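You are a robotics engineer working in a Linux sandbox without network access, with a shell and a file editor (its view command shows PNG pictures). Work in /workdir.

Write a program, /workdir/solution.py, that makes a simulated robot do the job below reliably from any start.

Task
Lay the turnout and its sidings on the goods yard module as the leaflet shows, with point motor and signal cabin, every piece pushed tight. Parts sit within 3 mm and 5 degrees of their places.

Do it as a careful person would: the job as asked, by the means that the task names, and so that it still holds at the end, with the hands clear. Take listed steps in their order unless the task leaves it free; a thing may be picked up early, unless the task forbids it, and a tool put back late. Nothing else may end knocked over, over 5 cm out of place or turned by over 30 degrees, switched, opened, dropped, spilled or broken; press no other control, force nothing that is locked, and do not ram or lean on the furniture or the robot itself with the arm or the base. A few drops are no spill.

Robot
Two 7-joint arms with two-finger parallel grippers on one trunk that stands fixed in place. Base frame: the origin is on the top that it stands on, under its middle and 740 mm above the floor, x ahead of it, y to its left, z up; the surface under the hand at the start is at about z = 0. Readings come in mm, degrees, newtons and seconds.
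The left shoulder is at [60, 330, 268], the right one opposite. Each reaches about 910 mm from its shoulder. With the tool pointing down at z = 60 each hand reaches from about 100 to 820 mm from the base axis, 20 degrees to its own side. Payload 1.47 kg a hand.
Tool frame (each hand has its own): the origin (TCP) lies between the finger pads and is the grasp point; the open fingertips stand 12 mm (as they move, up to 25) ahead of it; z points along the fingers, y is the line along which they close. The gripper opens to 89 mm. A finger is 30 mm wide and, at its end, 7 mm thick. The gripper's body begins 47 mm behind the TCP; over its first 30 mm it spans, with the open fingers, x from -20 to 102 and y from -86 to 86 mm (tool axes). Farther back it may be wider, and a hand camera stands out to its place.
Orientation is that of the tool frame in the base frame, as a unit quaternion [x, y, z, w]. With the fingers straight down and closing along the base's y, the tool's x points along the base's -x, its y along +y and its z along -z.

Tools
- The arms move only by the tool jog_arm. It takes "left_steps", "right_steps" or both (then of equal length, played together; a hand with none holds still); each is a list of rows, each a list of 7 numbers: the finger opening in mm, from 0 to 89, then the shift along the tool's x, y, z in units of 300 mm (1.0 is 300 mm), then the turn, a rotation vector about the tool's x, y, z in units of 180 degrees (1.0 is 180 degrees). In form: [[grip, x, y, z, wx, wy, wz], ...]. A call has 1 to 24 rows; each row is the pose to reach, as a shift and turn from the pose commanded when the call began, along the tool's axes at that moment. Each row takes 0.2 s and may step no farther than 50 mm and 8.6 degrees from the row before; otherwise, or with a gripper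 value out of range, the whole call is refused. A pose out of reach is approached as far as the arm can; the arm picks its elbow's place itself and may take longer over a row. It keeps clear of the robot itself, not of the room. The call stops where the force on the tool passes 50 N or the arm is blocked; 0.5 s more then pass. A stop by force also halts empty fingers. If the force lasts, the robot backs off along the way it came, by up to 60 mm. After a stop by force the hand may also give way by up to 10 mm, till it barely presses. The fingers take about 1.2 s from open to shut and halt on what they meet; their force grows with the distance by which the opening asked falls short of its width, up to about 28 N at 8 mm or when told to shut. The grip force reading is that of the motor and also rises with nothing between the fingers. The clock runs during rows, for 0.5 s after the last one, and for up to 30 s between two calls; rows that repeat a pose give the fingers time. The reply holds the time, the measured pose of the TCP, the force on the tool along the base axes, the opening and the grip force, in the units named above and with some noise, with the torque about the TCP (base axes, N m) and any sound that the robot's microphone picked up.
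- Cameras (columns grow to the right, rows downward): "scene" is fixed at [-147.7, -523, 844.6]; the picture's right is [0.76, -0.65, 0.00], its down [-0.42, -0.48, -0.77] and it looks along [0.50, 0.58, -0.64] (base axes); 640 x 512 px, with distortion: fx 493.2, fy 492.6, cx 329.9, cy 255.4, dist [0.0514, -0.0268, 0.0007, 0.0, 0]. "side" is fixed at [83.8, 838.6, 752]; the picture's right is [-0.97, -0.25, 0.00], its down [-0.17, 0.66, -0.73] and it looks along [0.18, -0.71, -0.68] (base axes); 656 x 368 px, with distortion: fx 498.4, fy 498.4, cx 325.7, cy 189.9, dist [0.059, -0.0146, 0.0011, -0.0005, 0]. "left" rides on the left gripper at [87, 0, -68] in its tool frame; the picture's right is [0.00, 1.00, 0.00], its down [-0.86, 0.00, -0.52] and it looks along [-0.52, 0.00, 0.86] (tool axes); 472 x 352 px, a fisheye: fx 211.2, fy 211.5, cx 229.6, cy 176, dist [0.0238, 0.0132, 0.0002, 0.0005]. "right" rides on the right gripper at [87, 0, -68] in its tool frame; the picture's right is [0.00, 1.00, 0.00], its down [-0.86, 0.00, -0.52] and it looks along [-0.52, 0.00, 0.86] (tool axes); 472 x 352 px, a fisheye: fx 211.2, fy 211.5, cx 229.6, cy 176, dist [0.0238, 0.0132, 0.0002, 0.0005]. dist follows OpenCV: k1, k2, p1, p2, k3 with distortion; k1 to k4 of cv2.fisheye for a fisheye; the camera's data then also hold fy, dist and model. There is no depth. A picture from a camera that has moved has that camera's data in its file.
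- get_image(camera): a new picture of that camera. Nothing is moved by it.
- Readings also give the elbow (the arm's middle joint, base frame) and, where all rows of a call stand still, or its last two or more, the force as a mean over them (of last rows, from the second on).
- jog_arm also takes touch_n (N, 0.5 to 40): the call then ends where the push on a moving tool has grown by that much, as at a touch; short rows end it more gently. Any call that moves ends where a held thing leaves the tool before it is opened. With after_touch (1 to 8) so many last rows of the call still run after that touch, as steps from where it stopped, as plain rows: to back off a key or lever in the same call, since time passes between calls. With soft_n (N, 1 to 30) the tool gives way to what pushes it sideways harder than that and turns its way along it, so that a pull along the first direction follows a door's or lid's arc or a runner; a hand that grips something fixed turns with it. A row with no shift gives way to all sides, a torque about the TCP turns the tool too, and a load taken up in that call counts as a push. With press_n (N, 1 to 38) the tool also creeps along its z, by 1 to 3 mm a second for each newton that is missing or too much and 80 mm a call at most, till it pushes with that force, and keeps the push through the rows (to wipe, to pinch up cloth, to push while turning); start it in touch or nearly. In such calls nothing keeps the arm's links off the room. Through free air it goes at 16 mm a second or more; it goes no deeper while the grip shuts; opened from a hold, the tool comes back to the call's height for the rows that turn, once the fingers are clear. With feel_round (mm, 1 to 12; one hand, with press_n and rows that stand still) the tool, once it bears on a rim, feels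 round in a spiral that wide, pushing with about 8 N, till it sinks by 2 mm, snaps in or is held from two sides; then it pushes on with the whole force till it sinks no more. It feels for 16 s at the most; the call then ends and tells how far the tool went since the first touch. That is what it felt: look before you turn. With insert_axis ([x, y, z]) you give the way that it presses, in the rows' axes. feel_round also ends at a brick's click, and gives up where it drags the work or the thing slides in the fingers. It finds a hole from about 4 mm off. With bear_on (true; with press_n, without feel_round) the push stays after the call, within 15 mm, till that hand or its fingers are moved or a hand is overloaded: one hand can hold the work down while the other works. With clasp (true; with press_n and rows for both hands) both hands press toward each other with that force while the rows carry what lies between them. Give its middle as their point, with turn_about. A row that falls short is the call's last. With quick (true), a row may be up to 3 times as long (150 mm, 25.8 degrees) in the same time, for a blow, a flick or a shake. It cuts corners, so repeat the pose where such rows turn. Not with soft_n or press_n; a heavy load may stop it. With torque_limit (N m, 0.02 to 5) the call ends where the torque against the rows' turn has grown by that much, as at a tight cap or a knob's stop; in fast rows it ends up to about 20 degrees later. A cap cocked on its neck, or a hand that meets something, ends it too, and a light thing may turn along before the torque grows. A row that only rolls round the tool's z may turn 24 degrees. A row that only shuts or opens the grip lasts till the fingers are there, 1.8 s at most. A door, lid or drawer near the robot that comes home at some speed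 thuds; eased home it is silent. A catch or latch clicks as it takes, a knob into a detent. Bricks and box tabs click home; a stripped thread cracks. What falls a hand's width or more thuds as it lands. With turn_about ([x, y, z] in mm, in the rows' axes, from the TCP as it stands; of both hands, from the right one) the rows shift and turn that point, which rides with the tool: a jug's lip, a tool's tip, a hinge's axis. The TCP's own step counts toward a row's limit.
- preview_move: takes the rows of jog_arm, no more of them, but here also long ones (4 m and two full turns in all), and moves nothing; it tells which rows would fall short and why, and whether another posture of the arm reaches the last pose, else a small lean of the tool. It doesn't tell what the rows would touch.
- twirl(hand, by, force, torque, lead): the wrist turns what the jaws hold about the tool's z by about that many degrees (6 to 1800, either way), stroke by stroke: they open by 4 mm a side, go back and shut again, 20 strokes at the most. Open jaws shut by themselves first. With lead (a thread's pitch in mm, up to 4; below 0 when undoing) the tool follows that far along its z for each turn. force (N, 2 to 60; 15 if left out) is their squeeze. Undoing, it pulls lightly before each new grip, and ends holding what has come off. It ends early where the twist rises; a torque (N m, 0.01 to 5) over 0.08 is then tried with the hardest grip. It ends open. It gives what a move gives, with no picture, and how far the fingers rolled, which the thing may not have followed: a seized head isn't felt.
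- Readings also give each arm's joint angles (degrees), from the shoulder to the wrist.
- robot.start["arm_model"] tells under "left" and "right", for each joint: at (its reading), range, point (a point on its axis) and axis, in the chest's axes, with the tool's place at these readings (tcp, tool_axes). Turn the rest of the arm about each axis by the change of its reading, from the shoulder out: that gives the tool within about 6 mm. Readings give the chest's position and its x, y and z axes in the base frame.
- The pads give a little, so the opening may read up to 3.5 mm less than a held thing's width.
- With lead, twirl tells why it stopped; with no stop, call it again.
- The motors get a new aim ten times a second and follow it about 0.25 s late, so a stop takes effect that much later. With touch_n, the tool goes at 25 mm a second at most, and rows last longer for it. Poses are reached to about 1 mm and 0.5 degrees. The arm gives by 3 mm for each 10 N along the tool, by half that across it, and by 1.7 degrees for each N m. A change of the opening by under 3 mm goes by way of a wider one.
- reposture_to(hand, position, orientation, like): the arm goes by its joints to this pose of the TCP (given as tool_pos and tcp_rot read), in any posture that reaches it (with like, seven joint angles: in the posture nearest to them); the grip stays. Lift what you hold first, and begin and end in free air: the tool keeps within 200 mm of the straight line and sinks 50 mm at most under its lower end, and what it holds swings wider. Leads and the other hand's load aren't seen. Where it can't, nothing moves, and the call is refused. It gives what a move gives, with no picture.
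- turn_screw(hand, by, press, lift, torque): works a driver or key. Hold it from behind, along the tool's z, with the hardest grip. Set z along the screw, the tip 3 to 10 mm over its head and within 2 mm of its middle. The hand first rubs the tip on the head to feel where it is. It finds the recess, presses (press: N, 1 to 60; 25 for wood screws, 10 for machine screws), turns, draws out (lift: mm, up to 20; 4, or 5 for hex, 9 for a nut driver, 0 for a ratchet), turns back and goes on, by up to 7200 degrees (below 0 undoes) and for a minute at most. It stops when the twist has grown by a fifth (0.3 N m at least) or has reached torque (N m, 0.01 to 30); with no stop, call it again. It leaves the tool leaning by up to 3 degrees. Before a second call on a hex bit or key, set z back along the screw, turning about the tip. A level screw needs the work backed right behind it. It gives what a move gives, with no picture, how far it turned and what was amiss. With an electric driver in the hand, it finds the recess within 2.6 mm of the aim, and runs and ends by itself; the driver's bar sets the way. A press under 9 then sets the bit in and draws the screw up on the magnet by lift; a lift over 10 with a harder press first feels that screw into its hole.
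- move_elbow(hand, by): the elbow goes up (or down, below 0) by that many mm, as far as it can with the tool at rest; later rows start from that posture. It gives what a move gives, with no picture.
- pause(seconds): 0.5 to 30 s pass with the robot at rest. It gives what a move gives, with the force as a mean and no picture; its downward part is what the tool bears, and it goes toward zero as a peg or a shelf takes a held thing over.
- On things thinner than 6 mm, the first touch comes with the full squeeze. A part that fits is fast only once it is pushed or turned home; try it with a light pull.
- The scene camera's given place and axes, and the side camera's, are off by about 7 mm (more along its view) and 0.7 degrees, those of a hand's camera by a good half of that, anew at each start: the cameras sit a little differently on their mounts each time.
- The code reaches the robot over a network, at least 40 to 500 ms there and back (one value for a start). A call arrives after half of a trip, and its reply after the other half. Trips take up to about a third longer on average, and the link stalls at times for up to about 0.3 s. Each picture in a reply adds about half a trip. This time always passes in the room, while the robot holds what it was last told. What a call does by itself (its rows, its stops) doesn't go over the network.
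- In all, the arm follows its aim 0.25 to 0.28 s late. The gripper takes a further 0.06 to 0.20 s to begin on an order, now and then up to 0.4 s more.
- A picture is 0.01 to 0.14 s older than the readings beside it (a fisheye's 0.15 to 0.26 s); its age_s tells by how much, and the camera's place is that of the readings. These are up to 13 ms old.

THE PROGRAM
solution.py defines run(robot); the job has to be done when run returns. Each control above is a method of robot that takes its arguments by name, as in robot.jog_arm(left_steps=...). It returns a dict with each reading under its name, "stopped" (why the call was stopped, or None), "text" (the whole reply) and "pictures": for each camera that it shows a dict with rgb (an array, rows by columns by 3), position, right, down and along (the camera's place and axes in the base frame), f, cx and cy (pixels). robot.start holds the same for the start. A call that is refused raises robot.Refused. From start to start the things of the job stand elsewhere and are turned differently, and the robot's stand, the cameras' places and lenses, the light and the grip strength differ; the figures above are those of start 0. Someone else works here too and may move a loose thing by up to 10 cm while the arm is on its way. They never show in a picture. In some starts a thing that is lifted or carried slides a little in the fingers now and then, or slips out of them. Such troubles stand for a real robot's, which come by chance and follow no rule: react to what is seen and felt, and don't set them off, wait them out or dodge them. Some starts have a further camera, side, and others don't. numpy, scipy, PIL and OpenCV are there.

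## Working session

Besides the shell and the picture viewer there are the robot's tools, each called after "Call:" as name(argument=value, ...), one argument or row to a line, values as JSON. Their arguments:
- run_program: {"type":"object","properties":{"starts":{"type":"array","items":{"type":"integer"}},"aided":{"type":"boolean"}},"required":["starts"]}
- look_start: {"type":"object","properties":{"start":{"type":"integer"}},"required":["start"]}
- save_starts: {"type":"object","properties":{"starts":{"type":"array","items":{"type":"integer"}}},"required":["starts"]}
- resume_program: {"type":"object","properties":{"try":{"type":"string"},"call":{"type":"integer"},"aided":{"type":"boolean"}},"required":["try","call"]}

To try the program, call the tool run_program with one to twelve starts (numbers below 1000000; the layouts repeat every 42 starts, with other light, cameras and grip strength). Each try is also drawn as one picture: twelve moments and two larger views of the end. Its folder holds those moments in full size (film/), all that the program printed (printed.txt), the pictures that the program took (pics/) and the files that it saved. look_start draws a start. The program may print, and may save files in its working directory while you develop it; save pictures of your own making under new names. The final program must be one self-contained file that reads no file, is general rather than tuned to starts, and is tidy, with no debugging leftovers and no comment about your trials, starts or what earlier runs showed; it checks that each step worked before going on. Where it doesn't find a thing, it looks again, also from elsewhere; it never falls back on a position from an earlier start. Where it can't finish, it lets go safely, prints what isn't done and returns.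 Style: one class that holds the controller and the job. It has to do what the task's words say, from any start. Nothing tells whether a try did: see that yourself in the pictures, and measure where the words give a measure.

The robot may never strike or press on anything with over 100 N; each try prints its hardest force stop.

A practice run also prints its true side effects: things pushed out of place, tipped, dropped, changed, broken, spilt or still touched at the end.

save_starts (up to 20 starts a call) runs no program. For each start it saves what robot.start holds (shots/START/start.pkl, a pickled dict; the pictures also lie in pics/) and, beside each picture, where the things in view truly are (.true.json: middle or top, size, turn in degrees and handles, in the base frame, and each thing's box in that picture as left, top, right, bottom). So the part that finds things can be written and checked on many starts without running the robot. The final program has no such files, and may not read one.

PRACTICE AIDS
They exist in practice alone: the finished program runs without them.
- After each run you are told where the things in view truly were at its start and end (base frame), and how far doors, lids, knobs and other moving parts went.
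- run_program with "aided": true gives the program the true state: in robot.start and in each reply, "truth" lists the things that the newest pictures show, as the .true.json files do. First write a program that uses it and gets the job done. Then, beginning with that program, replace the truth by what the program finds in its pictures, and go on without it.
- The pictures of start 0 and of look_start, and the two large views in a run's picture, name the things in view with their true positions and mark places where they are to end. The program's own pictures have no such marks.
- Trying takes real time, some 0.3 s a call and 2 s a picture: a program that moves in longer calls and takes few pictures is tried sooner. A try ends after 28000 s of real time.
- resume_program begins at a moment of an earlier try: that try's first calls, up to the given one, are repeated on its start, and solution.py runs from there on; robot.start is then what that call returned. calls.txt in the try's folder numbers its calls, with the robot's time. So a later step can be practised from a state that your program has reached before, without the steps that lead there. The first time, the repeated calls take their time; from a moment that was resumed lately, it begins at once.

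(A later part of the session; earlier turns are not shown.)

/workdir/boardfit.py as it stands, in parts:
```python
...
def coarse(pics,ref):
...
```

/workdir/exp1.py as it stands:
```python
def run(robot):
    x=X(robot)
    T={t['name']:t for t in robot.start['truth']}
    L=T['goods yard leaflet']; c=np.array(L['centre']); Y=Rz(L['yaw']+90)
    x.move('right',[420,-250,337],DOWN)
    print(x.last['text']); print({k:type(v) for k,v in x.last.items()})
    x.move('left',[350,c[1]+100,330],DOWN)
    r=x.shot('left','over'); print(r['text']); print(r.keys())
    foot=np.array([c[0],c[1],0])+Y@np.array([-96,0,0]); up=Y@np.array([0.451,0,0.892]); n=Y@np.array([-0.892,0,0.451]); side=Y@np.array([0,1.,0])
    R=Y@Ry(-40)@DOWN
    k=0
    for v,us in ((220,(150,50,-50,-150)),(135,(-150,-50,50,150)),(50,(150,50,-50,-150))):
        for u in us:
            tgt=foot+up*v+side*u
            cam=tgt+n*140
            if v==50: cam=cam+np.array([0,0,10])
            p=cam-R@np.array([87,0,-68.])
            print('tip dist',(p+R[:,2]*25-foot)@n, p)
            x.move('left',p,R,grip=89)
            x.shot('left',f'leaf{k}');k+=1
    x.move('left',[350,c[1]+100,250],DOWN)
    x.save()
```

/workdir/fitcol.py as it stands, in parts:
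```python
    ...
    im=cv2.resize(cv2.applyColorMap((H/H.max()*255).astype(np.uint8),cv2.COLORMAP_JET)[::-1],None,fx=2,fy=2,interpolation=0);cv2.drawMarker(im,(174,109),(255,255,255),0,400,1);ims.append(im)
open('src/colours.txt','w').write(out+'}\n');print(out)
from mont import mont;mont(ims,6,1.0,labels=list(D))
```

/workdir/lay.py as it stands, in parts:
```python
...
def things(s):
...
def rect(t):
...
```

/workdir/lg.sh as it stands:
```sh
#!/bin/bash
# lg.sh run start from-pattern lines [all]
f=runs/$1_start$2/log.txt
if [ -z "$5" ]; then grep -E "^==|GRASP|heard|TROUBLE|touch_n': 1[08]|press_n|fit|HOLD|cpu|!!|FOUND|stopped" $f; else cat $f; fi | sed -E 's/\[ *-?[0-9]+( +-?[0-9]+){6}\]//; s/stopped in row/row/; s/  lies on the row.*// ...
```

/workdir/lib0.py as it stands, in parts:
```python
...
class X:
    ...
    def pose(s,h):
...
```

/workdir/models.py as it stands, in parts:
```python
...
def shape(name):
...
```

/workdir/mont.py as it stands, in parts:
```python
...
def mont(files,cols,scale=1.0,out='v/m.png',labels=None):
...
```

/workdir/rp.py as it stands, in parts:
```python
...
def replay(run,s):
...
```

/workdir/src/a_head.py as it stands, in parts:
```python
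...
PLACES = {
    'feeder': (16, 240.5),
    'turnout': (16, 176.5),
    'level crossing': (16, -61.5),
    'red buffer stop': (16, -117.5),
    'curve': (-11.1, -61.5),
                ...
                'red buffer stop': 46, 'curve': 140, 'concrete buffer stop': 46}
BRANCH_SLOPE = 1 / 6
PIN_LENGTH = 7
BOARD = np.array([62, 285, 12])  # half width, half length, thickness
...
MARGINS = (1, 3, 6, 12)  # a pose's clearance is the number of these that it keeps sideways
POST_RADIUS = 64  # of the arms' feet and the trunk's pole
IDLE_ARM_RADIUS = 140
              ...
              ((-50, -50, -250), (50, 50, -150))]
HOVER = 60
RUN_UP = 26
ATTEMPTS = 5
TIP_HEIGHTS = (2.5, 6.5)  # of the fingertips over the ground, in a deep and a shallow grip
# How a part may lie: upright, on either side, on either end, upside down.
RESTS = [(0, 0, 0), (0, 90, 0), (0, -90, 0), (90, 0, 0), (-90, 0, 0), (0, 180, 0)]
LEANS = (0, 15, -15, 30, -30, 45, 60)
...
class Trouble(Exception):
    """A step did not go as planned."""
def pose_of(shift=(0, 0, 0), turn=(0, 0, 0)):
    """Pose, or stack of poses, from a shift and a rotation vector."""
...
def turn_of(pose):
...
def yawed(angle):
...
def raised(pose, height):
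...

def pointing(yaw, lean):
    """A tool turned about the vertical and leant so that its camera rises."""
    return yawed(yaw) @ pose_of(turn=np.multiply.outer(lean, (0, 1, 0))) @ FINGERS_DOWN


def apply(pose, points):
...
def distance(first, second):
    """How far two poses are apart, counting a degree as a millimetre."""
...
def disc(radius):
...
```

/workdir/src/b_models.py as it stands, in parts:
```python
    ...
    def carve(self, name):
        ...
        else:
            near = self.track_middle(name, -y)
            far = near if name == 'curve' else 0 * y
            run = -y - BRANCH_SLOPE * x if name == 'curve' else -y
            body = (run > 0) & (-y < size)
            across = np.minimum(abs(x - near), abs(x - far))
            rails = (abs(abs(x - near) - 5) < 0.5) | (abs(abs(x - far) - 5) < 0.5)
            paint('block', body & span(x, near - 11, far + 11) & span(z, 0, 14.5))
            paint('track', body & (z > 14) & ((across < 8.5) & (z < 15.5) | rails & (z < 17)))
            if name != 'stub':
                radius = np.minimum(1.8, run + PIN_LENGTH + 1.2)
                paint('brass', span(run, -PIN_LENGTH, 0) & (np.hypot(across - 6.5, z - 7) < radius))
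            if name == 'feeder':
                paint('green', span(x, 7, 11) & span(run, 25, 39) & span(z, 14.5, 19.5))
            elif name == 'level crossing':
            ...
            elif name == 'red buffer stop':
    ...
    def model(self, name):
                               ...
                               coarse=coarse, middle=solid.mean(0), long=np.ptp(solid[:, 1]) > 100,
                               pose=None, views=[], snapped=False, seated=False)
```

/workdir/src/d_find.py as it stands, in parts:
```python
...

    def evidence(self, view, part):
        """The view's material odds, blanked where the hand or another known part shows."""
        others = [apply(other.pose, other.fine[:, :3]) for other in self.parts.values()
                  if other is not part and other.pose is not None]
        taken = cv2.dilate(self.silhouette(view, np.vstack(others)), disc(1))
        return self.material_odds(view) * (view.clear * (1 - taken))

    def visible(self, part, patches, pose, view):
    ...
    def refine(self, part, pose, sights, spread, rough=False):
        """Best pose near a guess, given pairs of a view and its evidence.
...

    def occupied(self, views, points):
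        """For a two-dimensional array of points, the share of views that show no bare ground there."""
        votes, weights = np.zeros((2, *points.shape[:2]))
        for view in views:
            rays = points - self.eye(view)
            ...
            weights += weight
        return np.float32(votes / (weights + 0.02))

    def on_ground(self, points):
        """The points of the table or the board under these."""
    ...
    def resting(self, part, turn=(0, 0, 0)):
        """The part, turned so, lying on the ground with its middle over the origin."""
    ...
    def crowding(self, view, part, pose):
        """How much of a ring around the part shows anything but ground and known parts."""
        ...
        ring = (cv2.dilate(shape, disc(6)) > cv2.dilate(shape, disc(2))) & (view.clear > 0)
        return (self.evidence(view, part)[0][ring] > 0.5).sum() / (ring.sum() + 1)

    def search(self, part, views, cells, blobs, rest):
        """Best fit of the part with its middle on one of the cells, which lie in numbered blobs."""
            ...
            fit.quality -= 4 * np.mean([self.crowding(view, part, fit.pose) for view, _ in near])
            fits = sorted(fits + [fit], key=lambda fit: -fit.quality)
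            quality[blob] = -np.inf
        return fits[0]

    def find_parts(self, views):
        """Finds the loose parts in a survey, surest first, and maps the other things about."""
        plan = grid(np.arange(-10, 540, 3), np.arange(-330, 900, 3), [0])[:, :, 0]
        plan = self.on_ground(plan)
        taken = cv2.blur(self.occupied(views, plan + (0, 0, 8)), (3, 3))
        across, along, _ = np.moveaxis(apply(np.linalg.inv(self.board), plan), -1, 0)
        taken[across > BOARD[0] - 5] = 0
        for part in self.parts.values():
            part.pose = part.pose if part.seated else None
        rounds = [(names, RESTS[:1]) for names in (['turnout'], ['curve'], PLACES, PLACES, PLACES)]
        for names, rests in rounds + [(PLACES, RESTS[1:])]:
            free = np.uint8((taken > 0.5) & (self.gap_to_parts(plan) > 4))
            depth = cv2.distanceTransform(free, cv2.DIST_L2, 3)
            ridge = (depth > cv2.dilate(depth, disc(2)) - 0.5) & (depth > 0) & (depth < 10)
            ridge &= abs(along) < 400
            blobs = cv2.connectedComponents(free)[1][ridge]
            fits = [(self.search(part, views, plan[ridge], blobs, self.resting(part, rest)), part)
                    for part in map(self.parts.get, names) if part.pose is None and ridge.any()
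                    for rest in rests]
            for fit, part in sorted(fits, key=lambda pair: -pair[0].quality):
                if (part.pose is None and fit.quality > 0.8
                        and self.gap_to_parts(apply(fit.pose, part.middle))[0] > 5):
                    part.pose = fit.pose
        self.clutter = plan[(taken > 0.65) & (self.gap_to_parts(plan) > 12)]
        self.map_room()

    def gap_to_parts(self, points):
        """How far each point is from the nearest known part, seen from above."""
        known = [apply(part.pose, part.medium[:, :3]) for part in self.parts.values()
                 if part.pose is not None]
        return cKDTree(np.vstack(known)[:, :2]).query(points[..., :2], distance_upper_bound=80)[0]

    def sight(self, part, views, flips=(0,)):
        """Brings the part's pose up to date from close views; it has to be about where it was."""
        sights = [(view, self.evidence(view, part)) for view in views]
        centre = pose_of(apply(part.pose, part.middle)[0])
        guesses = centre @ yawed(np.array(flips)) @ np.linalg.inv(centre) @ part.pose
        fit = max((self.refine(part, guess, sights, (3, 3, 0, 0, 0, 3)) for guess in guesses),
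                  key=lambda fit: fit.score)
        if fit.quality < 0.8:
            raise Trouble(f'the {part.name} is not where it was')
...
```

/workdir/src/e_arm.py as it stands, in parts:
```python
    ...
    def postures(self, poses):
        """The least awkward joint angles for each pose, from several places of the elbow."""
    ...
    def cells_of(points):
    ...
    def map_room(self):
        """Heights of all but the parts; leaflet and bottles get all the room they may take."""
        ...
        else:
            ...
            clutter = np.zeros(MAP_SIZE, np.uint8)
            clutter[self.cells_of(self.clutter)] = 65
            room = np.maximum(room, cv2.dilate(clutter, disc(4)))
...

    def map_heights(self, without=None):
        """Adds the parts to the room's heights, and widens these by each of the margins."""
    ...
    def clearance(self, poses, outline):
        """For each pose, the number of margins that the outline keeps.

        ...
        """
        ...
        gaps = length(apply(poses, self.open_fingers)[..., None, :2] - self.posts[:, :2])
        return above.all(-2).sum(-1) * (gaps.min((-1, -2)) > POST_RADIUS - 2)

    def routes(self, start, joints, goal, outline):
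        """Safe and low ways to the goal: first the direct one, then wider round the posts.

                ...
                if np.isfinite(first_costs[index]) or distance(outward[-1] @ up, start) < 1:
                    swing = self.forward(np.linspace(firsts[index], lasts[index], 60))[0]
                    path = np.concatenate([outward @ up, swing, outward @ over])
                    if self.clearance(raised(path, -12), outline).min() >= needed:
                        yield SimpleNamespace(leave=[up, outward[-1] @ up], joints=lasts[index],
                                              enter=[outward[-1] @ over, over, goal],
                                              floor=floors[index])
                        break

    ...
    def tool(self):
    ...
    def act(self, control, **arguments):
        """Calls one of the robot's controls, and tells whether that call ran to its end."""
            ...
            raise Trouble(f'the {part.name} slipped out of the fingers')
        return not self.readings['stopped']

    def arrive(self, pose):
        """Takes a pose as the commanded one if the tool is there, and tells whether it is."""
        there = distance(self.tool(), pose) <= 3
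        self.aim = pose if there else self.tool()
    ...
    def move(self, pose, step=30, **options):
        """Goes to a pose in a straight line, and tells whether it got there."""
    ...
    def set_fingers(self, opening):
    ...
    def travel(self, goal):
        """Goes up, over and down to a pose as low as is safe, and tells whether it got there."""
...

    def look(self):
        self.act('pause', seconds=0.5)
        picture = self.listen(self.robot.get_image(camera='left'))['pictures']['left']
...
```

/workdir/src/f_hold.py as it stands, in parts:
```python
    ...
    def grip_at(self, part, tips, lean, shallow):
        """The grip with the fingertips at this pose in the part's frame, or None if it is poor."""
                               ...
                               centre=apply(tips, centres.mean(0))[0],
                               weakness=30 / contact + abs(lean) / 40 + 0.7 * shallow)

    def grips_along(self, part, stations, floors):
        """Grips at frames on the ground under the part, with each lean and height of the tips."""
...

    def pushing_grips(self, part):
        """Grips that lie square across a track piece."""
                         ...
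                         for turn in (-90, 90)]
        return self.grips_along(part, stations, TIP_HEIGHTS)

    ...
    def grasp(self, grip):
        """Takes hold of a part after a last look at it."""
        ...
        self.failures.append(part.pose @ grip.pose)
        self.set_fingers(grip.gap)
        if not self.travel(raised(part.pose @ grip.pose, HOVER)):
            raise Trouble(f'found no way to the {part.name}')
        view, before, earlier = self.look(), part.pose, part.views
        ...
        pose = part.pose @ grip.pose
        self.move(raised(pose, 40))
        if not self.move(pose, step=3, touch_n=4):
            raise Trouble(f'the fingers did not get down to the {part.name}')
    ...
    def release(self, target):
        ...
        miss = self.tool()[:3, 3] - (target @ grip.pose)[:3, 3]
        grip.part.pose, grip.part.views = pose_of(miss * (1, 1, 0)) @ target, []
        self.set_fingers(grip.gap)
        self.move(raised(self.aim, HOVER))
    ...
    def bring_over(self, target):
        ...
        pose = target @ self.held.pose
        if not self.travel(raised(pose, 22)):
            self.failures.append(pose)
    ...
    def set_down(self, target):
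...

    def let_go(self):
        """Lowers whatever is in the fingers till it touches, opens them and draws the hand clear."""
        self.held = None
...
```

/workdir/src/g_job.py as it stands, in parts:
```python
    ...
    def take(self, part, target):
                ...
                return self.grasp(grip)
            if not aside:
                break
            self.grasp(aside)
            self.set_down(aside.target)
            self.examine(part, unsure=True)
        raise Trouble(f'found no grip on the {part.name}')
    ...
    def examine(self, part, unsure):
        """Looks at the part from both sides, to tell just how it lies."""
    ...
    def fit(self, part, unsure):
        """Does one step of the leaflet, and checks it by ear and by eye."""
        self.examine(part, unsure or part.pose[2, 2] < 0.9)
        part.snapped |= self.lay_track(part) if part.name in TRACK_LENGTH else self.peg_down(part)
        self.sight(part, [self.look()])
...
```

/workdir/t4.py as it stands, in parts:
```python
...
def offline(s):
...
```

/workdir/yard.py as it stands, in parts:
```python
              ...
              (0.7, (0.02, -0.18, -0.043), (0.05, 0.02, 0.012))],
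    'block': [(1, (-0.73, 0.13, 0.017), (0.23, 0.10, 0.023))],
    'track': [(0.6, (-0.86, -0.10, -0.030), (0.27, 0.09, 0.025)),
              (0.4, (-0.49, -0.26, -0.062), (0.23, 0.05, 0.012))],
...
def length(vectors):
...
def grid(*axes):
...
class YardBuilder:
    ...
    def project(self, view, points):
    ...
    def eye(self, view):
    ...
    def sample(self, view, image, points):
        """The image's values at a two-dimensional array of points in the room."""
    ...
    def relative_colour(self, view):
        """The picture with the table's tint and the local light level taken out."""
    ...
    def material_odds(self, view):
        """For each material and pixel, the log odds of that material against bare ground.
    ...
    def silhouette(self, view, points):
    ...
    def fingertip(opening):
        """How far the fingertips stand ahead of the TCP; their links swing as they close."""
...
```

View /workdir/v/m.png

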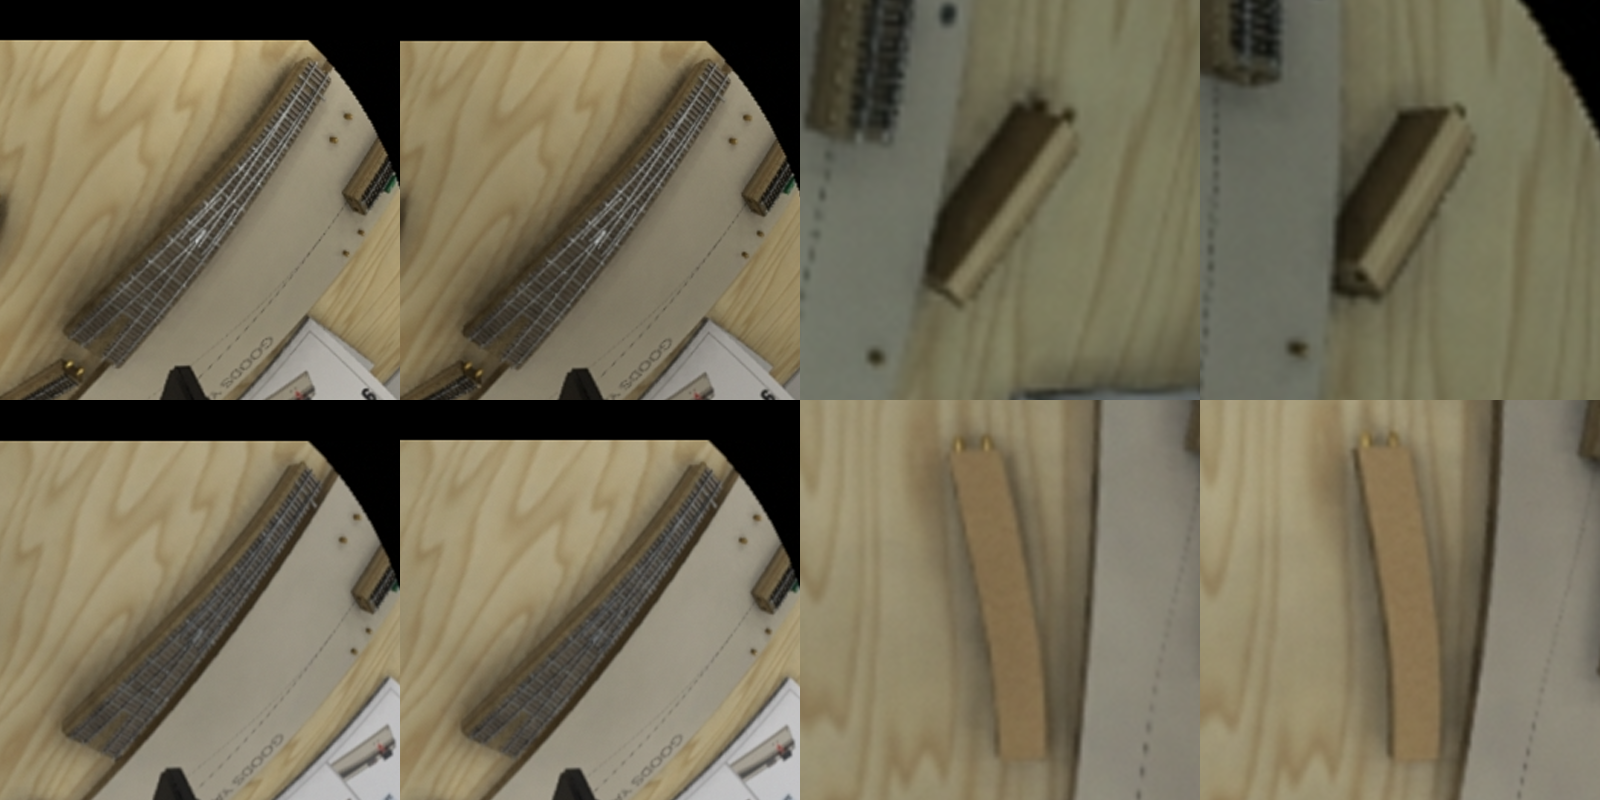

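```bash
cd /workdir; ./lg.sh 027 23 "GRASP" 42 all | grep -v -E "fit|o 88.[0-9] $" | cut -c1-230; grep FOUND runs/027_start23/log.txt | grep -o "poi([^)]*)" | tr '\n' ' '; echo; grep -B12 "no way to carry" runs/027_start13/log.txt | cut -c1-260
```

```text
GRASP fee(164.1 340.4 25.9) yaw -64 lean 45 w22.0 o36.0 cost6.9 [ -0. -44.5 12.2] to [455.9 382.1]
 jog 109 [300.1, 305.8, 81.1] [ 0.2 0.1 -0.2] F [-0.3, 0.6, 0.7] o 35.7 
 ?? [175. 318. 91.] it found no way there; nothing moved
 !! refused reposture_to
 rep 109 [300.1, 305.8, 81.1] 51.0 F [-0.3, 0.6, 0.7] o 35.7 
 jog 111 [360.7, 305.8, 80.1] [ 0.8 0.1 -1.2] F [0.3, -0.8, 0.6] o 35.7 
 rep 113 [235.1, 317.7, 90.7] 0.0 F [-1.2, 0.7, 0.5] o 35.7 
 jog 114 [179.6, 318.1, 90.2] [ 4.5 0.3 -0.8] F [-0.1, 0.0, 0.4] o 35.7 ["left hand out of reach, approached as far as the arm can: row 3 (row 3: the arm would meet the robot's body; short by 5.0 mm a
TROUBLE found no way to the feeder
 jog 118 [179.9, 317.9, 90.3] [ 0.3 -0.2 0.1] F [0.6, 0.1, 0.1] o 40.6 
 jog 119 [180.5, 317.5, 130.9] [ 0.9 -0.6 0.9] F [-0.2, -0.1, -0.5] o 40.6 
 jog 120 [230.8, 317.0, 130.7] [ 0.8 -1.1 0.7] F [-0.4, -0.4, -0.2] o 40.6 
FOUND board [439.9 167.5] 0.01 fee(164.4 340.8 25.2) tur(328.0 287.5 10.3) lev(244.0 171.5 1.7) red(249.3 -18.5 16.1) cur(338.8 49.3 -9.5) con(316.8 -82.6 -31.7) poi(191.0 176.5 -73.1) sig(183.4 39.2 
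== feeder
REST [0. 0. 1.]
GRASP fee(164.0 340.9 25.7) yaw 116 lean -30 w22.0 o31.0 cost7.4 [ 0. -50.5 12. ] to [455.9 382.1]
 jog 196 [300.7, 306.0, 80.8] [ 0.3 0.1 -0.5] F [-0.3, -0.1, -0.5] o 31.1 
 rep 200 [176.0, 315.7, 92.0] 1.0 F [-0.2, 0.9, -0.2] o 31.1 
 jog 204 [175.7, 317.5, 71.8] [-0.4 1.7 -0.1] F [0.0, -0.1, 1.1] o 31.1 
 jog 208 {'t': 4} [176.3, 315.5, 31.3] [ 0.2 -0.3 -0.6] F [0.2, -0.3, -0.1] o 31.1 
 jog 209 [176.3, 315.6, 31.3] [ 0.2 -0.2 -0.6] F [0.0, -0.6, 0.1] o 22.3 
 jog 210 [175.5, 315.7, 56.5] [-0.6 -0.1 0.1] F [-0.7, 1.1, 0.3] o 22.3 
poi(192.0 240.6 -93.3) poi(191.0 176.5 -73.1) poi(190.8 175.4 -72.5) poi(190.9 176.5 -73.2) poi(191.0 176.0 -73.3) poi(191.0 176.3 -73.5) poi(191.1 176.3 -72.9) 
 fit fee [23, 24] q2.00 s10854 d [ 0.  -4.6  0. ] [ 0.   0.  -0.6]
GRASP fee(434.5 558.1 1.7) yaw 92 lean 0 w22.0 o36.0 cost1.1 [ -0.  -32.   10.1] to [455.9 582.1]
   jog 196  [469.0, 459.2, 132.5] [ 0.  -0.5 -0.1] [-23  11   0 118  13  67  30] F [0.3, 0.4, -0.1] o 35.8 
   jog 198  [468.8, 459.2, 143.2] [-0.2 -0.5 -0. ] [-23  10   0 118  13  69  30] F [-0.4, -0.2, 1.0] o 35.8 
   rep 202  [435.0, 554.6, 139.5] 0.0 [ -31    1    0  132    0   48 -119] F [0.2, -1.1, -0.4] o 35.8 
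   jog 203  [433.7, 553.0, 99.8] [-0.9 -1.8  0. ] [ -31    5    0  134    0   41 -119] F [0.8, -0.8, 1.2] o 35.8 
 fit fee [25] q2.81 s5775 d [-0.2  0.3  0. ] [ 0.  0. -0.] off [-21.5 -21.2   0. ] 1.7
 fit fee [23, 24, 25] q2.75 s20517 d [ 0.1 -0.2  0. ] [ 0.   0.  -0.1] off [-21.4 -21.4   0. ] 1.6
   jog 208  [435.0, 553.7, 79.3] [ 0.5 -1.2 -0.5] [ -31    8    0  135    0   38 -119] F [-0.6, -0.3, 0.0] o 35.8 
   jog 211 {'touch_n': 4} [434.3, 553.1, 40.7] [-0.2 -1.8  0.9] [ -31   13    0  136    0   31 -119] F [-0.6, 0.1, -0.1] o 35.8 
   jog 213  [434.3, 553.1, 40.8] [-0.2 -1.8  1. ] [ -31   13    0  136    0   31 -120] F [1.3, 0.4, 0.0] o 21.9 
   jog 214  [434.9, 552.0, 70.4] [ 0.4 -2.9  1.5] [ -31    9    0  135    0   36 -119] F [0.5, -0.3, 0.0] o 21.9 
TROUBLE found no way to carry the feeder
```

```bash
cd /workdir; cat > t14.py <<'E'
from rp import *
from mont import mont
b,S,V=replay('027',23);ims=[]
for i in (3,13,14,18):
    im=S[i]['rgb'][...,::-1].copy();v=types.SimpleNamespace(tool=S[i]['tool'])
    for P,c in (((192,240,9),(0,0,255)),((191,176,9),(0,255,0))): cv2.circle(im,tuple(b.project(v,np.array(P)).astype(int).tolist()),22,c,1)
    ims.append(im)
mont(ims,4,0.9)
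E
OMP_NUM_THREADS=1 python t14.py; grep -B8 -m1 GRASP runs/027_start23/log.txt | cut -c1-130 | grep -v FOUND
```

```text
   rep 60  [439.9, 339.3, 136.9] 1.0 [  1  -9   2 143 -13  47 102] F [0.4, 1.0, 0.1] o 88.6 
   rep 64  [497.3, 316.0, 137.4] 3.0 [  1   6   4 124  -7  58 149] F [-0.7, -0.9, 0.3] o 88.6 
== feeder
   rep 82  [197.3, 238.2, 77.1] 2.0 [ 21 -34  24 171   8  60 154] F [-0.1, -0.2, 0.0] o 88.6 
   rep 86  [300.1, 306.0, 81.0] 2.0 [  4 -32   2 173   2  40 124] F [0.2, 0.3, -1.2] o 88.6 
 fit fee [13, 14] q2.43 s12117 d [ 0.  -0.3  0. ] [0.  0.  0.7]
 fit fee [13, 14] q1.50 s7532 d [-0.1 -3.5  0. ] [0.  0.  0.8]
GRASP fee(164.1 340.4 25.9) yaw -64 lean 45 w22.0 o36.0 cost6.9 [ -0.  -44.5  12.2] to [455.9 382.1]
```

View /workdir/v/m.png

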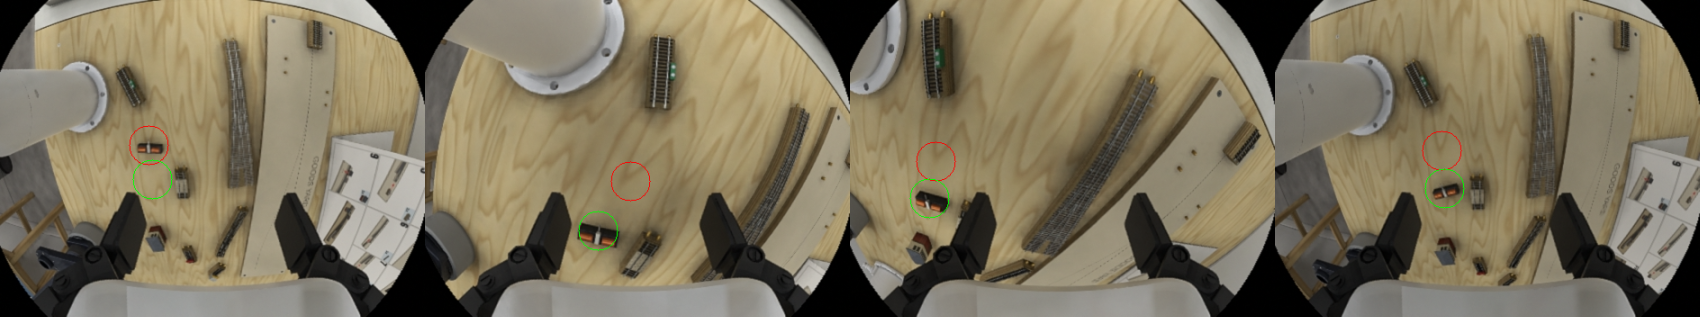

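```bash
cd /workdir; cat > t15.py <<'E'
from t4 import *
from lay import rect
out=[]
for s in range(30):
    L=things(s);b=offline(s) if s==0 else b
    oil=[t['centre'] for t in L if t['name'].startswith('oil')];bx=390 if oil and oil[0][0]<415 else 440
    for t in L:
        if t['name'].startswith('goods yard leaf'): out.append((s,round(rect(t)[:,0].min()-bx-62)));T=t
print(out);print(T)
from rp import replay
b,S,V=replay('027',18);p=b.parts['curve'];b.parts['curve'].pose=None
for i in range(len(S)-12,len(S)):
    v=V(i);c=b.sample(v,b.relative_colour(v),grid(np.arange(332,341,2),np.arange(10,60,4),[17])[:,:,0])
    if length(b.eye(v)-(336,33,0))<330: print(i,np.median(c.reshape(-1,3),0).round(3),c.reshape(-1,3).std(0).round(3))
b,S,V=replay('027',0)
for i in range(len(S)-25,len(S)):
    v=V(i);c=b.sample(v,b.relative_colour(v),grid(np.arange(526,531,2),np.arange(372,400,4),[22])[:,:,0])
    if length(b.eye(v)-(531,389,0))<260: print(i,b.eye(v).round(),np.median(c.reshape(-1,3),0).round(3),c.reshape(-1,3).std(0).round(3))
E
OMP_NUM_THREADS=1 python t15.py; grep -E "DROP|^FOUND" runs/027_start0/log.txt | cut -c1-70;  grep -E "DROP|^FOUND" runs/027_start18/log.txt | grep -A3 "DROP curve" | cut -c1-90
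```

```text
[(1, 50), (2, 40), (3, 34), (4, 20), (7, 23), (9, 8), (10, 8), (11, 1), (12, 57), (13, 62), (14, 21), (18, 37), (22, 25), (23, 19), (24, 64), (25, 38), (26, 26), (27, 16), (29, 36)]
{'name': 'goods yard leaflet', 'centre': [645.0, 186.0, 133.0], 'size': [420.0, 193.0, 265.0], 'yaw': -93.0, 'tilt': 0, 'foot_top_z': [0.0, 265.0], 'box': [13, 174, 205, 320]}
96 [-0.132  0.186 -0.001] [0.019 0.013 0.005]
97 [-0.115  0.186  0.   ] [0.011 0.011 0.006]
102 [-0.108  0.182 -0.001] [0.018 0.012 0.004]
103 [-0.1    0.184 -0.002] [0.026 0.011 0.005]
104 [-0.151  0.188  0.   ] [0.012 0.01  0.005]
FOUND board [440.  167.6] 0.0 fee(220.4 350.8 13.2) tur(342.4 246.3 -4
DROP feeder [455.1 346.7 101.2]
FOUND board [440.  167.6] 0.0 fee(251.7 -228.8 -163.1) tur(342.8 245.4
FOUND board [440.  167.6] 0.0 feeder NONE tur(342.4 246.4 -3.8) lev(21
FOUND board [440.  167.6] 0.0 feeder NONE tur(342.3 246.9 -3.7) lev(21
FOUND board [440.  167.6] 0.0 fee(250.7 -228.1 -165.2) tur(342.5 246.4
DROP curve [407.9 -20.6  89.7]
FOUND board [439.9 167.5] -0.01 curve NONE con(298.9 -115.7 32.3) poi(331.7 154.4 93.9) si
FOUND board [439.9 167.5] -0.01 cur(338.6 32.4 -173.5) con(299.3 -115.5 30.5) poi(331.5 15
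FOUND board [439.9 167.5] -0.01 curve NONE con(298.6 -115.2 31.3) poi(331.4 154.5 94.6) si
```

```bash
cd /workdir; cp -r src src_v1; python - <<'E'
def sub(f,a,b):
    t=open(f).read(); assert t.count(a)==1,(f,a,t.count(a)); open(f,'w').write(t.replace(a,b))
# ---- arm
f='src/e_arm.py'
sub(f,"> POST_RADIUS - 2)","> POST_RADIUS + 4)")
sub(f,"lasts[index], 60))[0]","lasts[index], 90))[0]")
sub(f,"if self.clearance(raised(path, -12), outline).min() >= needed:","if self.clearance(raised(path, -CLEARANCE), outline).min() >= needed:")
sub(f,"""                                              floor=floors[index])
""","""                                              floor=floors[index], path=path)
""")
sub(f,"""        return not self.readings['stopped']
""","""        return not self.readings['stopped'] and 'out of reach' not in self.readings['text']
""")
sub(f,"there = distance(self.tool(), pose) <= 3","there = distance(self.tool(), pose) <= 6")
sub(f,'''    def look(self):
''','''    def glide(self, goal):
        """Carries the held part to a pose, just above what is under it so that it cannot fall far."""
        outline = self.outline(self.readings['left_opening'], self.held)
        route = next(self.routes(self.aim, self.readings['left_joint angles'], goal, outline), None)
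        if not route:
            return False
        points, steps = apply(route.path, outline), np.linalg.inv(route.path[:-1]) @ route.path[1:]
        under = self.heights[self.cells_of(points)][..., -1]
        lifts = (under * (under < 255) - points[..., 2]).max(1) + CLEARANCE
        lifts[-1] = max(lifts[-1], goal[2, 3] - route.path[-1, 2, 3])
        run = np.r_[0, np.cumsum(np.maximum(length(steps[:, :3, 3]), 3 * length(turn_of(steps))))]
        path = raised(route.path, (lifts - 0.7 * abs(run - run[:, None])).max(1))
        path = path[[*np.unique(run // 12, return_index=True)[1], -1]]
        if not self.move(path[0], step=15):
            return False
        for poses in np.array_split(path[1:], len(path) // 20 + 1):
            changes = np.linalg.inv(self.aim) @ poses
            rows = np.c_[changes[:, :3, 3] / 300, turn_of(changes) / 180].tolist()
            done = self.act('jog_arm', left_steps=[[self.opening, *row] for row in rows])
            if not self.arrive(poses[-1] if done else self.tool()) or not done:
                return False
        return self.move(goal, step=15)

    def look(self):
''')
sub('src/a_head.py',"HOVER = 60\n","CLEARANCE = 12  # under the hand and its load on their way\nHOVER = 60\n")
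sub('src/a_head.py',"ATTEMPTS = 5","ATTEMPTS = 7")
sub('src/a_head.py','''def pointing(yaw, lean):''','''def upward(pose):
    """That one of the pose's axes, or their opposites, which points up the most."""
    return max([*pose[:3, :3].T, *-pose[:3, :3].T], key=lambda axis: axis[2])


def pointing(yaw, lean):''')
sub('src/a_head.py',"BRANCH_SLOPE = 1 / 6\n","TRACK_HEIGHT = 17\nBRANCH_SLOPE = 1 / 6\n")
sub('src/b_models.py',"rails & (z < 17)))","rails & (z < TRACK_HEIGHT)))")
sub('src/b_models.py',"pose=None, views=[], snapped=False, seated=False)","pose=None, views=[], perched=False, snapped=False, seated=False)")
sub('src/colours.txt',"""    'block': [(1, (-0.73, 0.13, 0.017), (0.23, 0.10, 0.023))],
""","""    'block': [(0.9, (-0.73, 0.13, 0.017), (0.23, 0.10, 0.023)),
              (0.1, (-0.12, 0.185, 0.000), (0.10, 0.025, 0.012))],
""")
# ---- hold
f='src/f_hold.py'
t=open(f).read()
i=t.index('    def grips_along(');j=t.index('    def pushing_grips(')
t=t[:i]+'''    def grips_along(self, part, pose, stations, floors):
        """Grips at frames on the ground under the part, with each lean and height of the tips."""
        grips = []
        for station, lean, floor in itertools.product(stations, LEANS, floors):
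            tips = raised(station @ pointing(0, lean), floor + 15 * abs(np.sin(np.radians(lean))))
            grips.append(self.grip_at(part, np.linalg.inv(pose) @ tips, lean, floor - min(floors)))
        return [grip for grip in grips if grip]

    def carrying_grips(self, part):
        """Ways to hold the part as it lies; they are tilted with it if it leans on something."""
        tilt = np.cross(upward(part.pose), (0, 0, 1))
        level = pose_of(turn=np.degrees(tilt / np.sinc(np.arcsin(length(tilt)) / np.pi))) @ part.pose
        points, middle = apply(level, part.medium[:, :3]), apply(level, part.middle)[0]
        x, y, _ = min(level[:3, :3].T, key=lambda axis: abs(axis[2]))
        step, bends = (8, np.linspace(0, BRANCH_SLOPE, 3)) if part.long else (4, [0])
        stations = []
        for quarter, bend in itertools.product(range(4), bends):
            heading = yawed(np.degrees(np.arctan2(y, x) - bend) + 90 * quarter)
            run = (points - middle) @ heading[:3, 0]
            stations += [pose_of((*middle[:2], points[:, 2].min())) @ heading @ pose_of((along, 0, 0))
                         for along in step * np.arange(run.min() // step, run.max() // step + 2)]
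        floors = {max(height, np.ptp(points[:, 2]) - 28) for height in TIP_HEIGHTS}
        return self.grips_along(part, level, stations, floors)

'''+t[j:]
open(f,'w').write(t)
sub(f,"return self.grips_along(part, stations, TIP_HEIGHTS)","return self.grips_along(part, part.pose, stations, TIP_HEIGHTS[:2])")
sub(f,"0.7 * shallow)","shallow ** 2 / 23)")
sub('src/a_head.py',"TIP_HEIGHTS = (2.5, 6.5)  # of the fingertips over the ground, in a deep and a shallow grip","TIP_HEIGHTS = (2.5, 6.5, 9.5)  # of the fingertips over the ground, from a deep to a shallow grip")
sub(f,'''        self.set_fingers(grip.gap)
        if not self.travel(raised(part.pose @ grip.pose, HOVER)):
''','''        self.set_fingers(grip.gap)
        if not self.travel(pose_of(HOVER * upward(part.pose)) @ part.pose @ grip.pose):
''')
sub(f,"        self.move(raised(pose, 40))\n","        self.move(pose_of(40 * upward(part.pose)) @ pose)\n")
sub(f,'''        grip.part.pose, grip.part.views = pose_of(miss * (1, 1, 0)) @ target, []
''','''        grip.part.pose = pose_of(miss * (1, 1, 0)) @ target
        grip.part.views, grip.part.perched = [], False
''')
sub(f,"if not self.travel(raised(pose, 22)):","if not (self.glide(raised(pose, 22)) or self.travel(raised(pose, 22))):")
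sub(f,'''    def let_go(self):
''','''    def drag(self, part):
        """Presses the shut fingertips on top of the part and draws it to where there is more room."""
        points, middle = apply(part.pose, part.medium[:, :3]), apply(part.pose, part.middle)[0]
        pulls = yawed(np.arange(0, 360, 30))[:, :3, 0] * 36
        room = self.clearance(raised(pose_of(np.linspace(pulls / 4, pulls, 4)), 4), points)
        pull = pulls[((room.sum(0) + 20 * room.all(0)) * 100 - pulls[:, 0]).argmax()]
        top = points[length(points[:, :2] - middle[:2]) < 15, 2].max() + self.fingertip(0)
        starts = pose_of((*middle[:2], top)) @ pointing(np.arange(0, 360, 15), 0)
        poses = np.array([starts, pose_of(pull) @ starts])
        cost = self.postures(poses.reshape(-1, 4, 4))[1].reshape(2, -1).sum(0)
        cost[self.clearance(poses, self.outline(0)).min(0) == 0] = np.inf
        self.map_heights()
        self.set_fingers(0)
        start = starts[cost.argmin()]
        if cost.min() == np.inf or not self.travel(raised(start, 20)):
            raise Trouble(f'found no grip on the {part.name}')
        self.move(raised(start, -10), step=1.5, touch_n=3)
        self.move(pose_of(pull) @ self.aim, step=2, press_n=6)
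        self.aim = self.tool()
        self.move(raised(self.aim, HOVER))
        part.pose = pose_of(pull) @ part.pose
        self.map_heights()

    def let_go(self):
''')
# ---- job
f='src/g_job.py'
sub(f,'''            if not aside:
                break
            self.grasp(aside)
            self.set_down(aside.target)
''','''            if aside:
                self.grasp(aside)
                self.set_down(aside.target)
            else:
                self.drag(part)
''')
sub(f,'''        self.examine(part, unsure or part.pose[2, 2] < 0.9)
''','''        self.examine(part, unsure or part.perched or part.pose[2, 2] < 0.9)
        if not unsure and any(self.has_gone(other, part.views) for other in self.parts.values()):
            raise Trouble('a part has been moved')
''')
# ---- find
f='src/d_find.py'
sub(f,'''    def evidence(self, view, part):
        """The view's material odds, blanked where the hand or another known part shows."""
        others = [apply(other.pose, other.fine[:, :3]) for other in self.parts.values()
                  if other is not part and other.pose is not None]
        taken = cv2.dilate(self.silhouette(view, np.vstack(others)), disc(1))
        return self.material_odds(view) * (view.clear * (1 - taken))
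''','''    def others(self, part):
        """Points all over the known parts but this one."""
        return np.vstack([apply(other.pose, other.fine[:, :3]) for other in self.parts.values()
                          if other is not part and other.pose is not None])

    def unexplained(self, view, part):
        """Mask of the pixels that show neither the robot nor another known part."""
        return view.clear * (1 - cv2.dilate(self.silhouette(view, self.others(part)), disc(1)))

    def evidence(self, view, part):
        """The view's material odds where the part may show, which is over others if it is perched."""
        return self.material_odds(view) * (view.clear if part.perched else self.unexplained(view, part))
''')
sub(f,'''    def occupied(self, views, points):
        """For a two-dimensional array of points, the share of views that show no bare ground there."""
        votes, weights = np.zeros((2, *points.shape[:2]))
''','''    def occupied(self, views, points, unseen=0):
        """For a two-dimensional array of points, the share of views that show no bare ground there."""
        votes, weights = np.zeros((2, *points.shape[:2]))
''')
sub(f,'''        return np.float32(votes / (weights + 0.02))
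''','''        return np.float32((votes + 0.02 * unseen) / (weights + 0.02))

    def has_gone(self, part, views):
        """Whether the views show bare ground where a loose part was."""
        if part.seated or part.pose is None:
            return False
        points = apply(part.pose, part.coarse[:, :3])[None]
        return any(self.occupied([view], points, unseen=1).mean() < 0.4 for view in views)
''')
sub(f,'''        return (self.evidence(view, part)[0][ring] > 0.5).sum() / (ring.sum() + 1)
''','''        strange = self.material_odds(view)[0] * self.unexplained(view, part) > 0.5
        return strange[ring].sum() / (ring.sum() + 1)
''')
sub(f,'''            fits = sorted(fits + [fit], key=lambda fit: -fit.quality)
''','''            fit.quality -= 0.7 * (self.room[self.cells_of(cells[cell])] == CLUTTER_HEIGHT)
            fits = sorted(fits + [fit], key=lambda fit: -fit.quality)
''')
sub('src/e_arm.py',"clutter[self.cells_of(self.clutter)] = 65","clutter[self.cells_of(self.clutter)] = CLUTTER_HEIGHT")
sub('src/a_head.py',"POST_RADIUS = 64 ","CLUTTER_HEIGHT = 65  # taken for the things that are not of this job\nPOST_RADIUS = 64 ")
t=open(f).read()
i=t.index('    def find_parts(')
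t=t[:i]+'''    def find_parts(self, views):
        """Finds the loose parts in a survey, surest first, and maps the other things about."""
        plan = self.on_ground(grid(np.arange(-10, 540, 3), np.arange(-330, 900, 3), [0])[:, :, 0])
        taken = cv2.blur(self.occupied(views, plan + (0, 0, 8)), (3, 3))
        across, along, _ = np.moveaxis(apply(np.linalg.inv(self.board), plan), -1, 0)
        taken[across > BOARD[0] - 5] = 0
        for part in self.parts.values():
            part.pose, part.perched = part.pose if part.seated else None, False
        rounds = [(names, RESTS[:1]) for names in (['turnout'], ['curve'], PLACES, PLACES, PLACES)]
        for names, rests in rounds + [(PLACES, RESTS[1:])]:
            free = np.uint8((taken > 0.5) & (self.gap_to_parts(plan) > 4))
            depth = cv2.distanceTransform(free, cv2.DIST_L2, 3)
            ridge = (depth > cv2.dilate(depth, disc(2)) - 0.5) & (depth > 0) & (depth < 10)
            ridge &= abs(along) < 400
            blobs = cv2.connectedComponents(free)[1][ridge]
            fits = [(self.search(part, views, plan[ridge], blobs, self.resting(part, rest)), part)
                    for part in map(self.parts.get, names) if part.pose is None and ridge.any()
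                    for rest in rests]
            for fit, part in sorted(fits, key=lambda pair: -pair[0].quality):
                if (part.pose is None and fit.quality > 0.8
                        and self.gap_to_parts(apply(fit.pose, part.middle))[0] > 5):
                    part.pose = fit.pose
        for part in self.parts.values():
            if part.pose is None:
                self.find_perch(part, views, plan[::2, ::2])
        self.clutter = plan[(taken > 0.65) & (self.gap_to_parts(plan) > 12)]
        self.map_room()

    def find_perch(self, part, views, plan):
        """Looks for a part that is not on the ground on top of the others."""
        cells = plan[self.gap_to_parts(plan) < 5] + (0, 0, TRACK_HEIGHT)
        part.perched = True
        fit = max((self.search(part, views, cells, cells[:, :2] // 30 @ (1000, 1), self.resting(part, rest))
                   for rest in RESTS[:3]), key=lambda fit: fit.quality)
        if fit.quality > 1.2:
            part.pose = fit.pose

    def gap_to_parts(self, points, but=None):
        """How far each point is from the nearest known part, seen from above."""
        return cKDTree(self.others(but)[:, :2]).query(points[..., :2], distance_upper_bound=20)[0]

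    def sight(self, part, views, flips=(0,)):
        """Brings the part's pose up to date from close views; it has to be about where it was."""
        sights = [(view, self.evidence(view, part)) for view in views]
        centre = part.pose @ pose_of(part.middle)
        turns = pose_of(turn=np.outer(flips, upward(part.pose) @ centre[:3, :3]))
        fit = max((self.refine(part, guess, sights, (3, 3, 0, 0, 0, 3))
                   for guess in centre @ turns @ pose_of(-part.middle)), key=lambda fit: fit.score)
        if fit.quality < 0.8:
            raise Trouble(f'the {part.name} is not where it was')
        part.pose, part.views = fit.pose, views

    def find_rest(self, part, views):
        """Tells from close views on which of its sides the part lies, and whether it leans."""
        part.perched = (self.gap_to_parts(apply(part.pose, part.coarse[:, :3]), part) < 1).mean() > 0.15
        sights = [(view, self.evidence(view, part)) for view in views]
        steps = np.arange(-12, 13, 4)
        cells = self.on_ground(apply(part.pose, part.middle) + grid(steps, steps, [0]).reshape(-1, 3))
        if part.perched:
            cells = np.vstack([cells + (0, 0, height) for height in np.linspace(0, TRACK_HEIGHT, 3)])
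        fits = []
        for rest in RESTS[::5] if part.long else RESTS:
            rough = self.search(part, views, cells, np.zeros(len(cells)), self.resting(part, rest))
            fits.append(self.refine(part, rough.pose, sights, (3, 3, 0, 0, 0, 3)))
        fits[0].score *= 1.03
        fits.sort(key=lambda fit: -fit.score)
        leaning = max((self.refine(part, fit.pose, sights, (4, 4, 5, 14, 14, 5)) for fit in fits[:3]),
                      key=lambda fit: fit.score)
        part.pose = (leaning if part.perched or leaning.score > 1.02 * fits[0].score else fits[0]).pose

'''
open(f,'w').write(t)
E
cat > t16.py <<'E'
# offline: find_rest on the close views of a run
from rp import *
def brief(b,p,P): return '%s up %s'%(apply(P,(p.fine[:,:3].min(0)+p.fine[:,:3].max(0))/2)[0].round(1),(P[2,:3]).round(2))
for a in sys.argv[1:]:
    run,s,name,i=a.split(':');b,S,V=replay(run,int(s));i=int(i);name=[n for n in PLACES if n.startswith(name)][0];p=b.parts[name]
    if i<0: i+=len(S)
    for n,P in S[i]['poses'].items(): b.parts[n].pose=P
    b.map_room();vs=[V(i),V(i+1)];log=[];old=b.refine
    def rf(*a,**k):
        f=old(*a,**k)
        if not k.get('rough'): log.append('%.0f'%f.score)
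        return f
    b.refine=rf;t=time.time();b.find_rest(p,vs);b.refine=old
    cr=np.mean([b.crowding(v,p,p.pose) for v in vs]);q=old(p,p.pose,[(v,b.evidence(v,p)) for v in vs],(1,1,0,0,0,1)).quality
    print(a,*log,brief(b,p,p.pose),'q%.2f crowd %.2f'%(q,cr),p.perched,'%.0fs'%(time.time()-t),[n[:3] for n,o in b.parts.items() if b.has_gone(o,vs)])
E
grep -m1 -A0 "fit fee \[2" runs/027_start0/log.txt | cut -c1-40; grep "fit cur" runs/027_start18/log.txt | cut -c1-30 | uniq -w 18
```

```text
 fit fee [23, 24] q1.25 s5567 d [1.5 2. 
 fit cur [72, 73] q2.15 s15727
 fit cur [74] q2.31 s11448 d [
 fit cur [72, 73, 74] q2.19 s2
 fit cur [89, 90] q0.03 s223 d
 fit cur [105, 106] q0.34 s130
```

```bash
cd /workdir; export OMP_NUM_THREADS=1; (python t16.py 027:23:tur:-2 027:13:tur:-2 027:0:fee:23 027:18:cur:89 024:25:sig:60 024:25:sig:50 027:23:fee:13 > /tmp/m1 2>&1 & python t16.py 024:2:fee:13 024:2:tur:18 024:2:lev:23 024:2:red:28 024:2:cur:33 024:2:con:38 024:2:poi:43 024:2:sig:47 > /tmp/m2 2>&1; wait); cat /tmp/m1 /tmp/m2
```

```text
027:23:tur:-2 25287 11556 35530 12421 [352.7 266.   13.8] up [ 0.25 -0.01  0.97] q2.49 crowd 0.01 False 7s []
027:13:tur:-2 36180 11484 36360 11898 [346.9 459.5   8.5] up [0. 0. 1.] q2.51 crowd 0.10 False 6s []
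027:0:fee:23 5495 1478 766 1515 846 -214 7313 7704 2510 [ 251.7 -216.8   38.9] up [0.04 0.09 1.  ] q1.45 crowd 0.60 False 7s []
027:18:cur:89 2046 20079 20226 16372 [335.8  33.    8.5] up [-0.  0. -1.] q2.83 crowd 0.06 False 4s []
024:25:sig:60 1320 7696 8677 11309 12931 1450 13408 11723 11681 [253.9 169.9  21.2] up [-0.02 -1.    0.04] q2.47 crowd 0.01 False 9s []
024:25:sig:50 15283 1197 541 1697 1539 -1064 15332 14652 15328 [170.5 407.4  22.5] up [0. 0. 1.] q2.55 crowd 0.00 False 10s []
027:23:fee:13 12062 4135 4437 -649 -2268 3491 12503 5822 4405 [164.1 340.4   9.8] up [0. 0. 1.] q2.41 crowd 0.00 False 6s ['poi']
024:2:fee:13 12610 5195 5296 -1130 -1723 4715 13442 6490 5743 [210.4 310.8   9.9] up [ 0.21 -0.03  0.98] q2.55 crowd 0.01 False 7s []
024:2:tur:18 34624 6616 34836 7795 [290.  191.9   8.5] up [0. 0. 1.] q2.37 crowd 0.14 False 8s []
024:2:lev:23 10905 689 2101 -1826 -1829 1222 11066 9539 3525 [225.9 145.    8.5] up [0. 0. 1.] q2.29 crowd 0.00 False 6s []
024:2:red:28 10245 2157 2400 -1268 -2814 -436 10372 8542 4610 [224.7  61.3  13.2] up [0. 0. 1.] q2.55 crowd 0.00 False 6s []
024:2:cur:33 13935 5466 14149 7082 [281.3 -63.4   8.5] up [0. 0. 1.] q2.03 crowd 0.02 False 4s []
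024:2:con:38 9299 1168 2793 -1406 -1949 -148 9811 8024 7059 [123.8 -67.8  14.6] up [ 0.03 -0.06  1.  ] q2.51 crowd 0.00 False 7s []
024:2:poi:43 6207 2947 485 -771 -1062 2661 6230 5201 3643 [164.9 167.1   9. ] up [0. 0. 1.] q2.51 crowd 0.00 False 6s []
024:2:sig:47 15019 1385 688 2659 2559 -64 15054 2882 2725 [274.1 379.2  22.5] up [0. 0. 1.] q2.68 crowd 0.00 False 8s []
```

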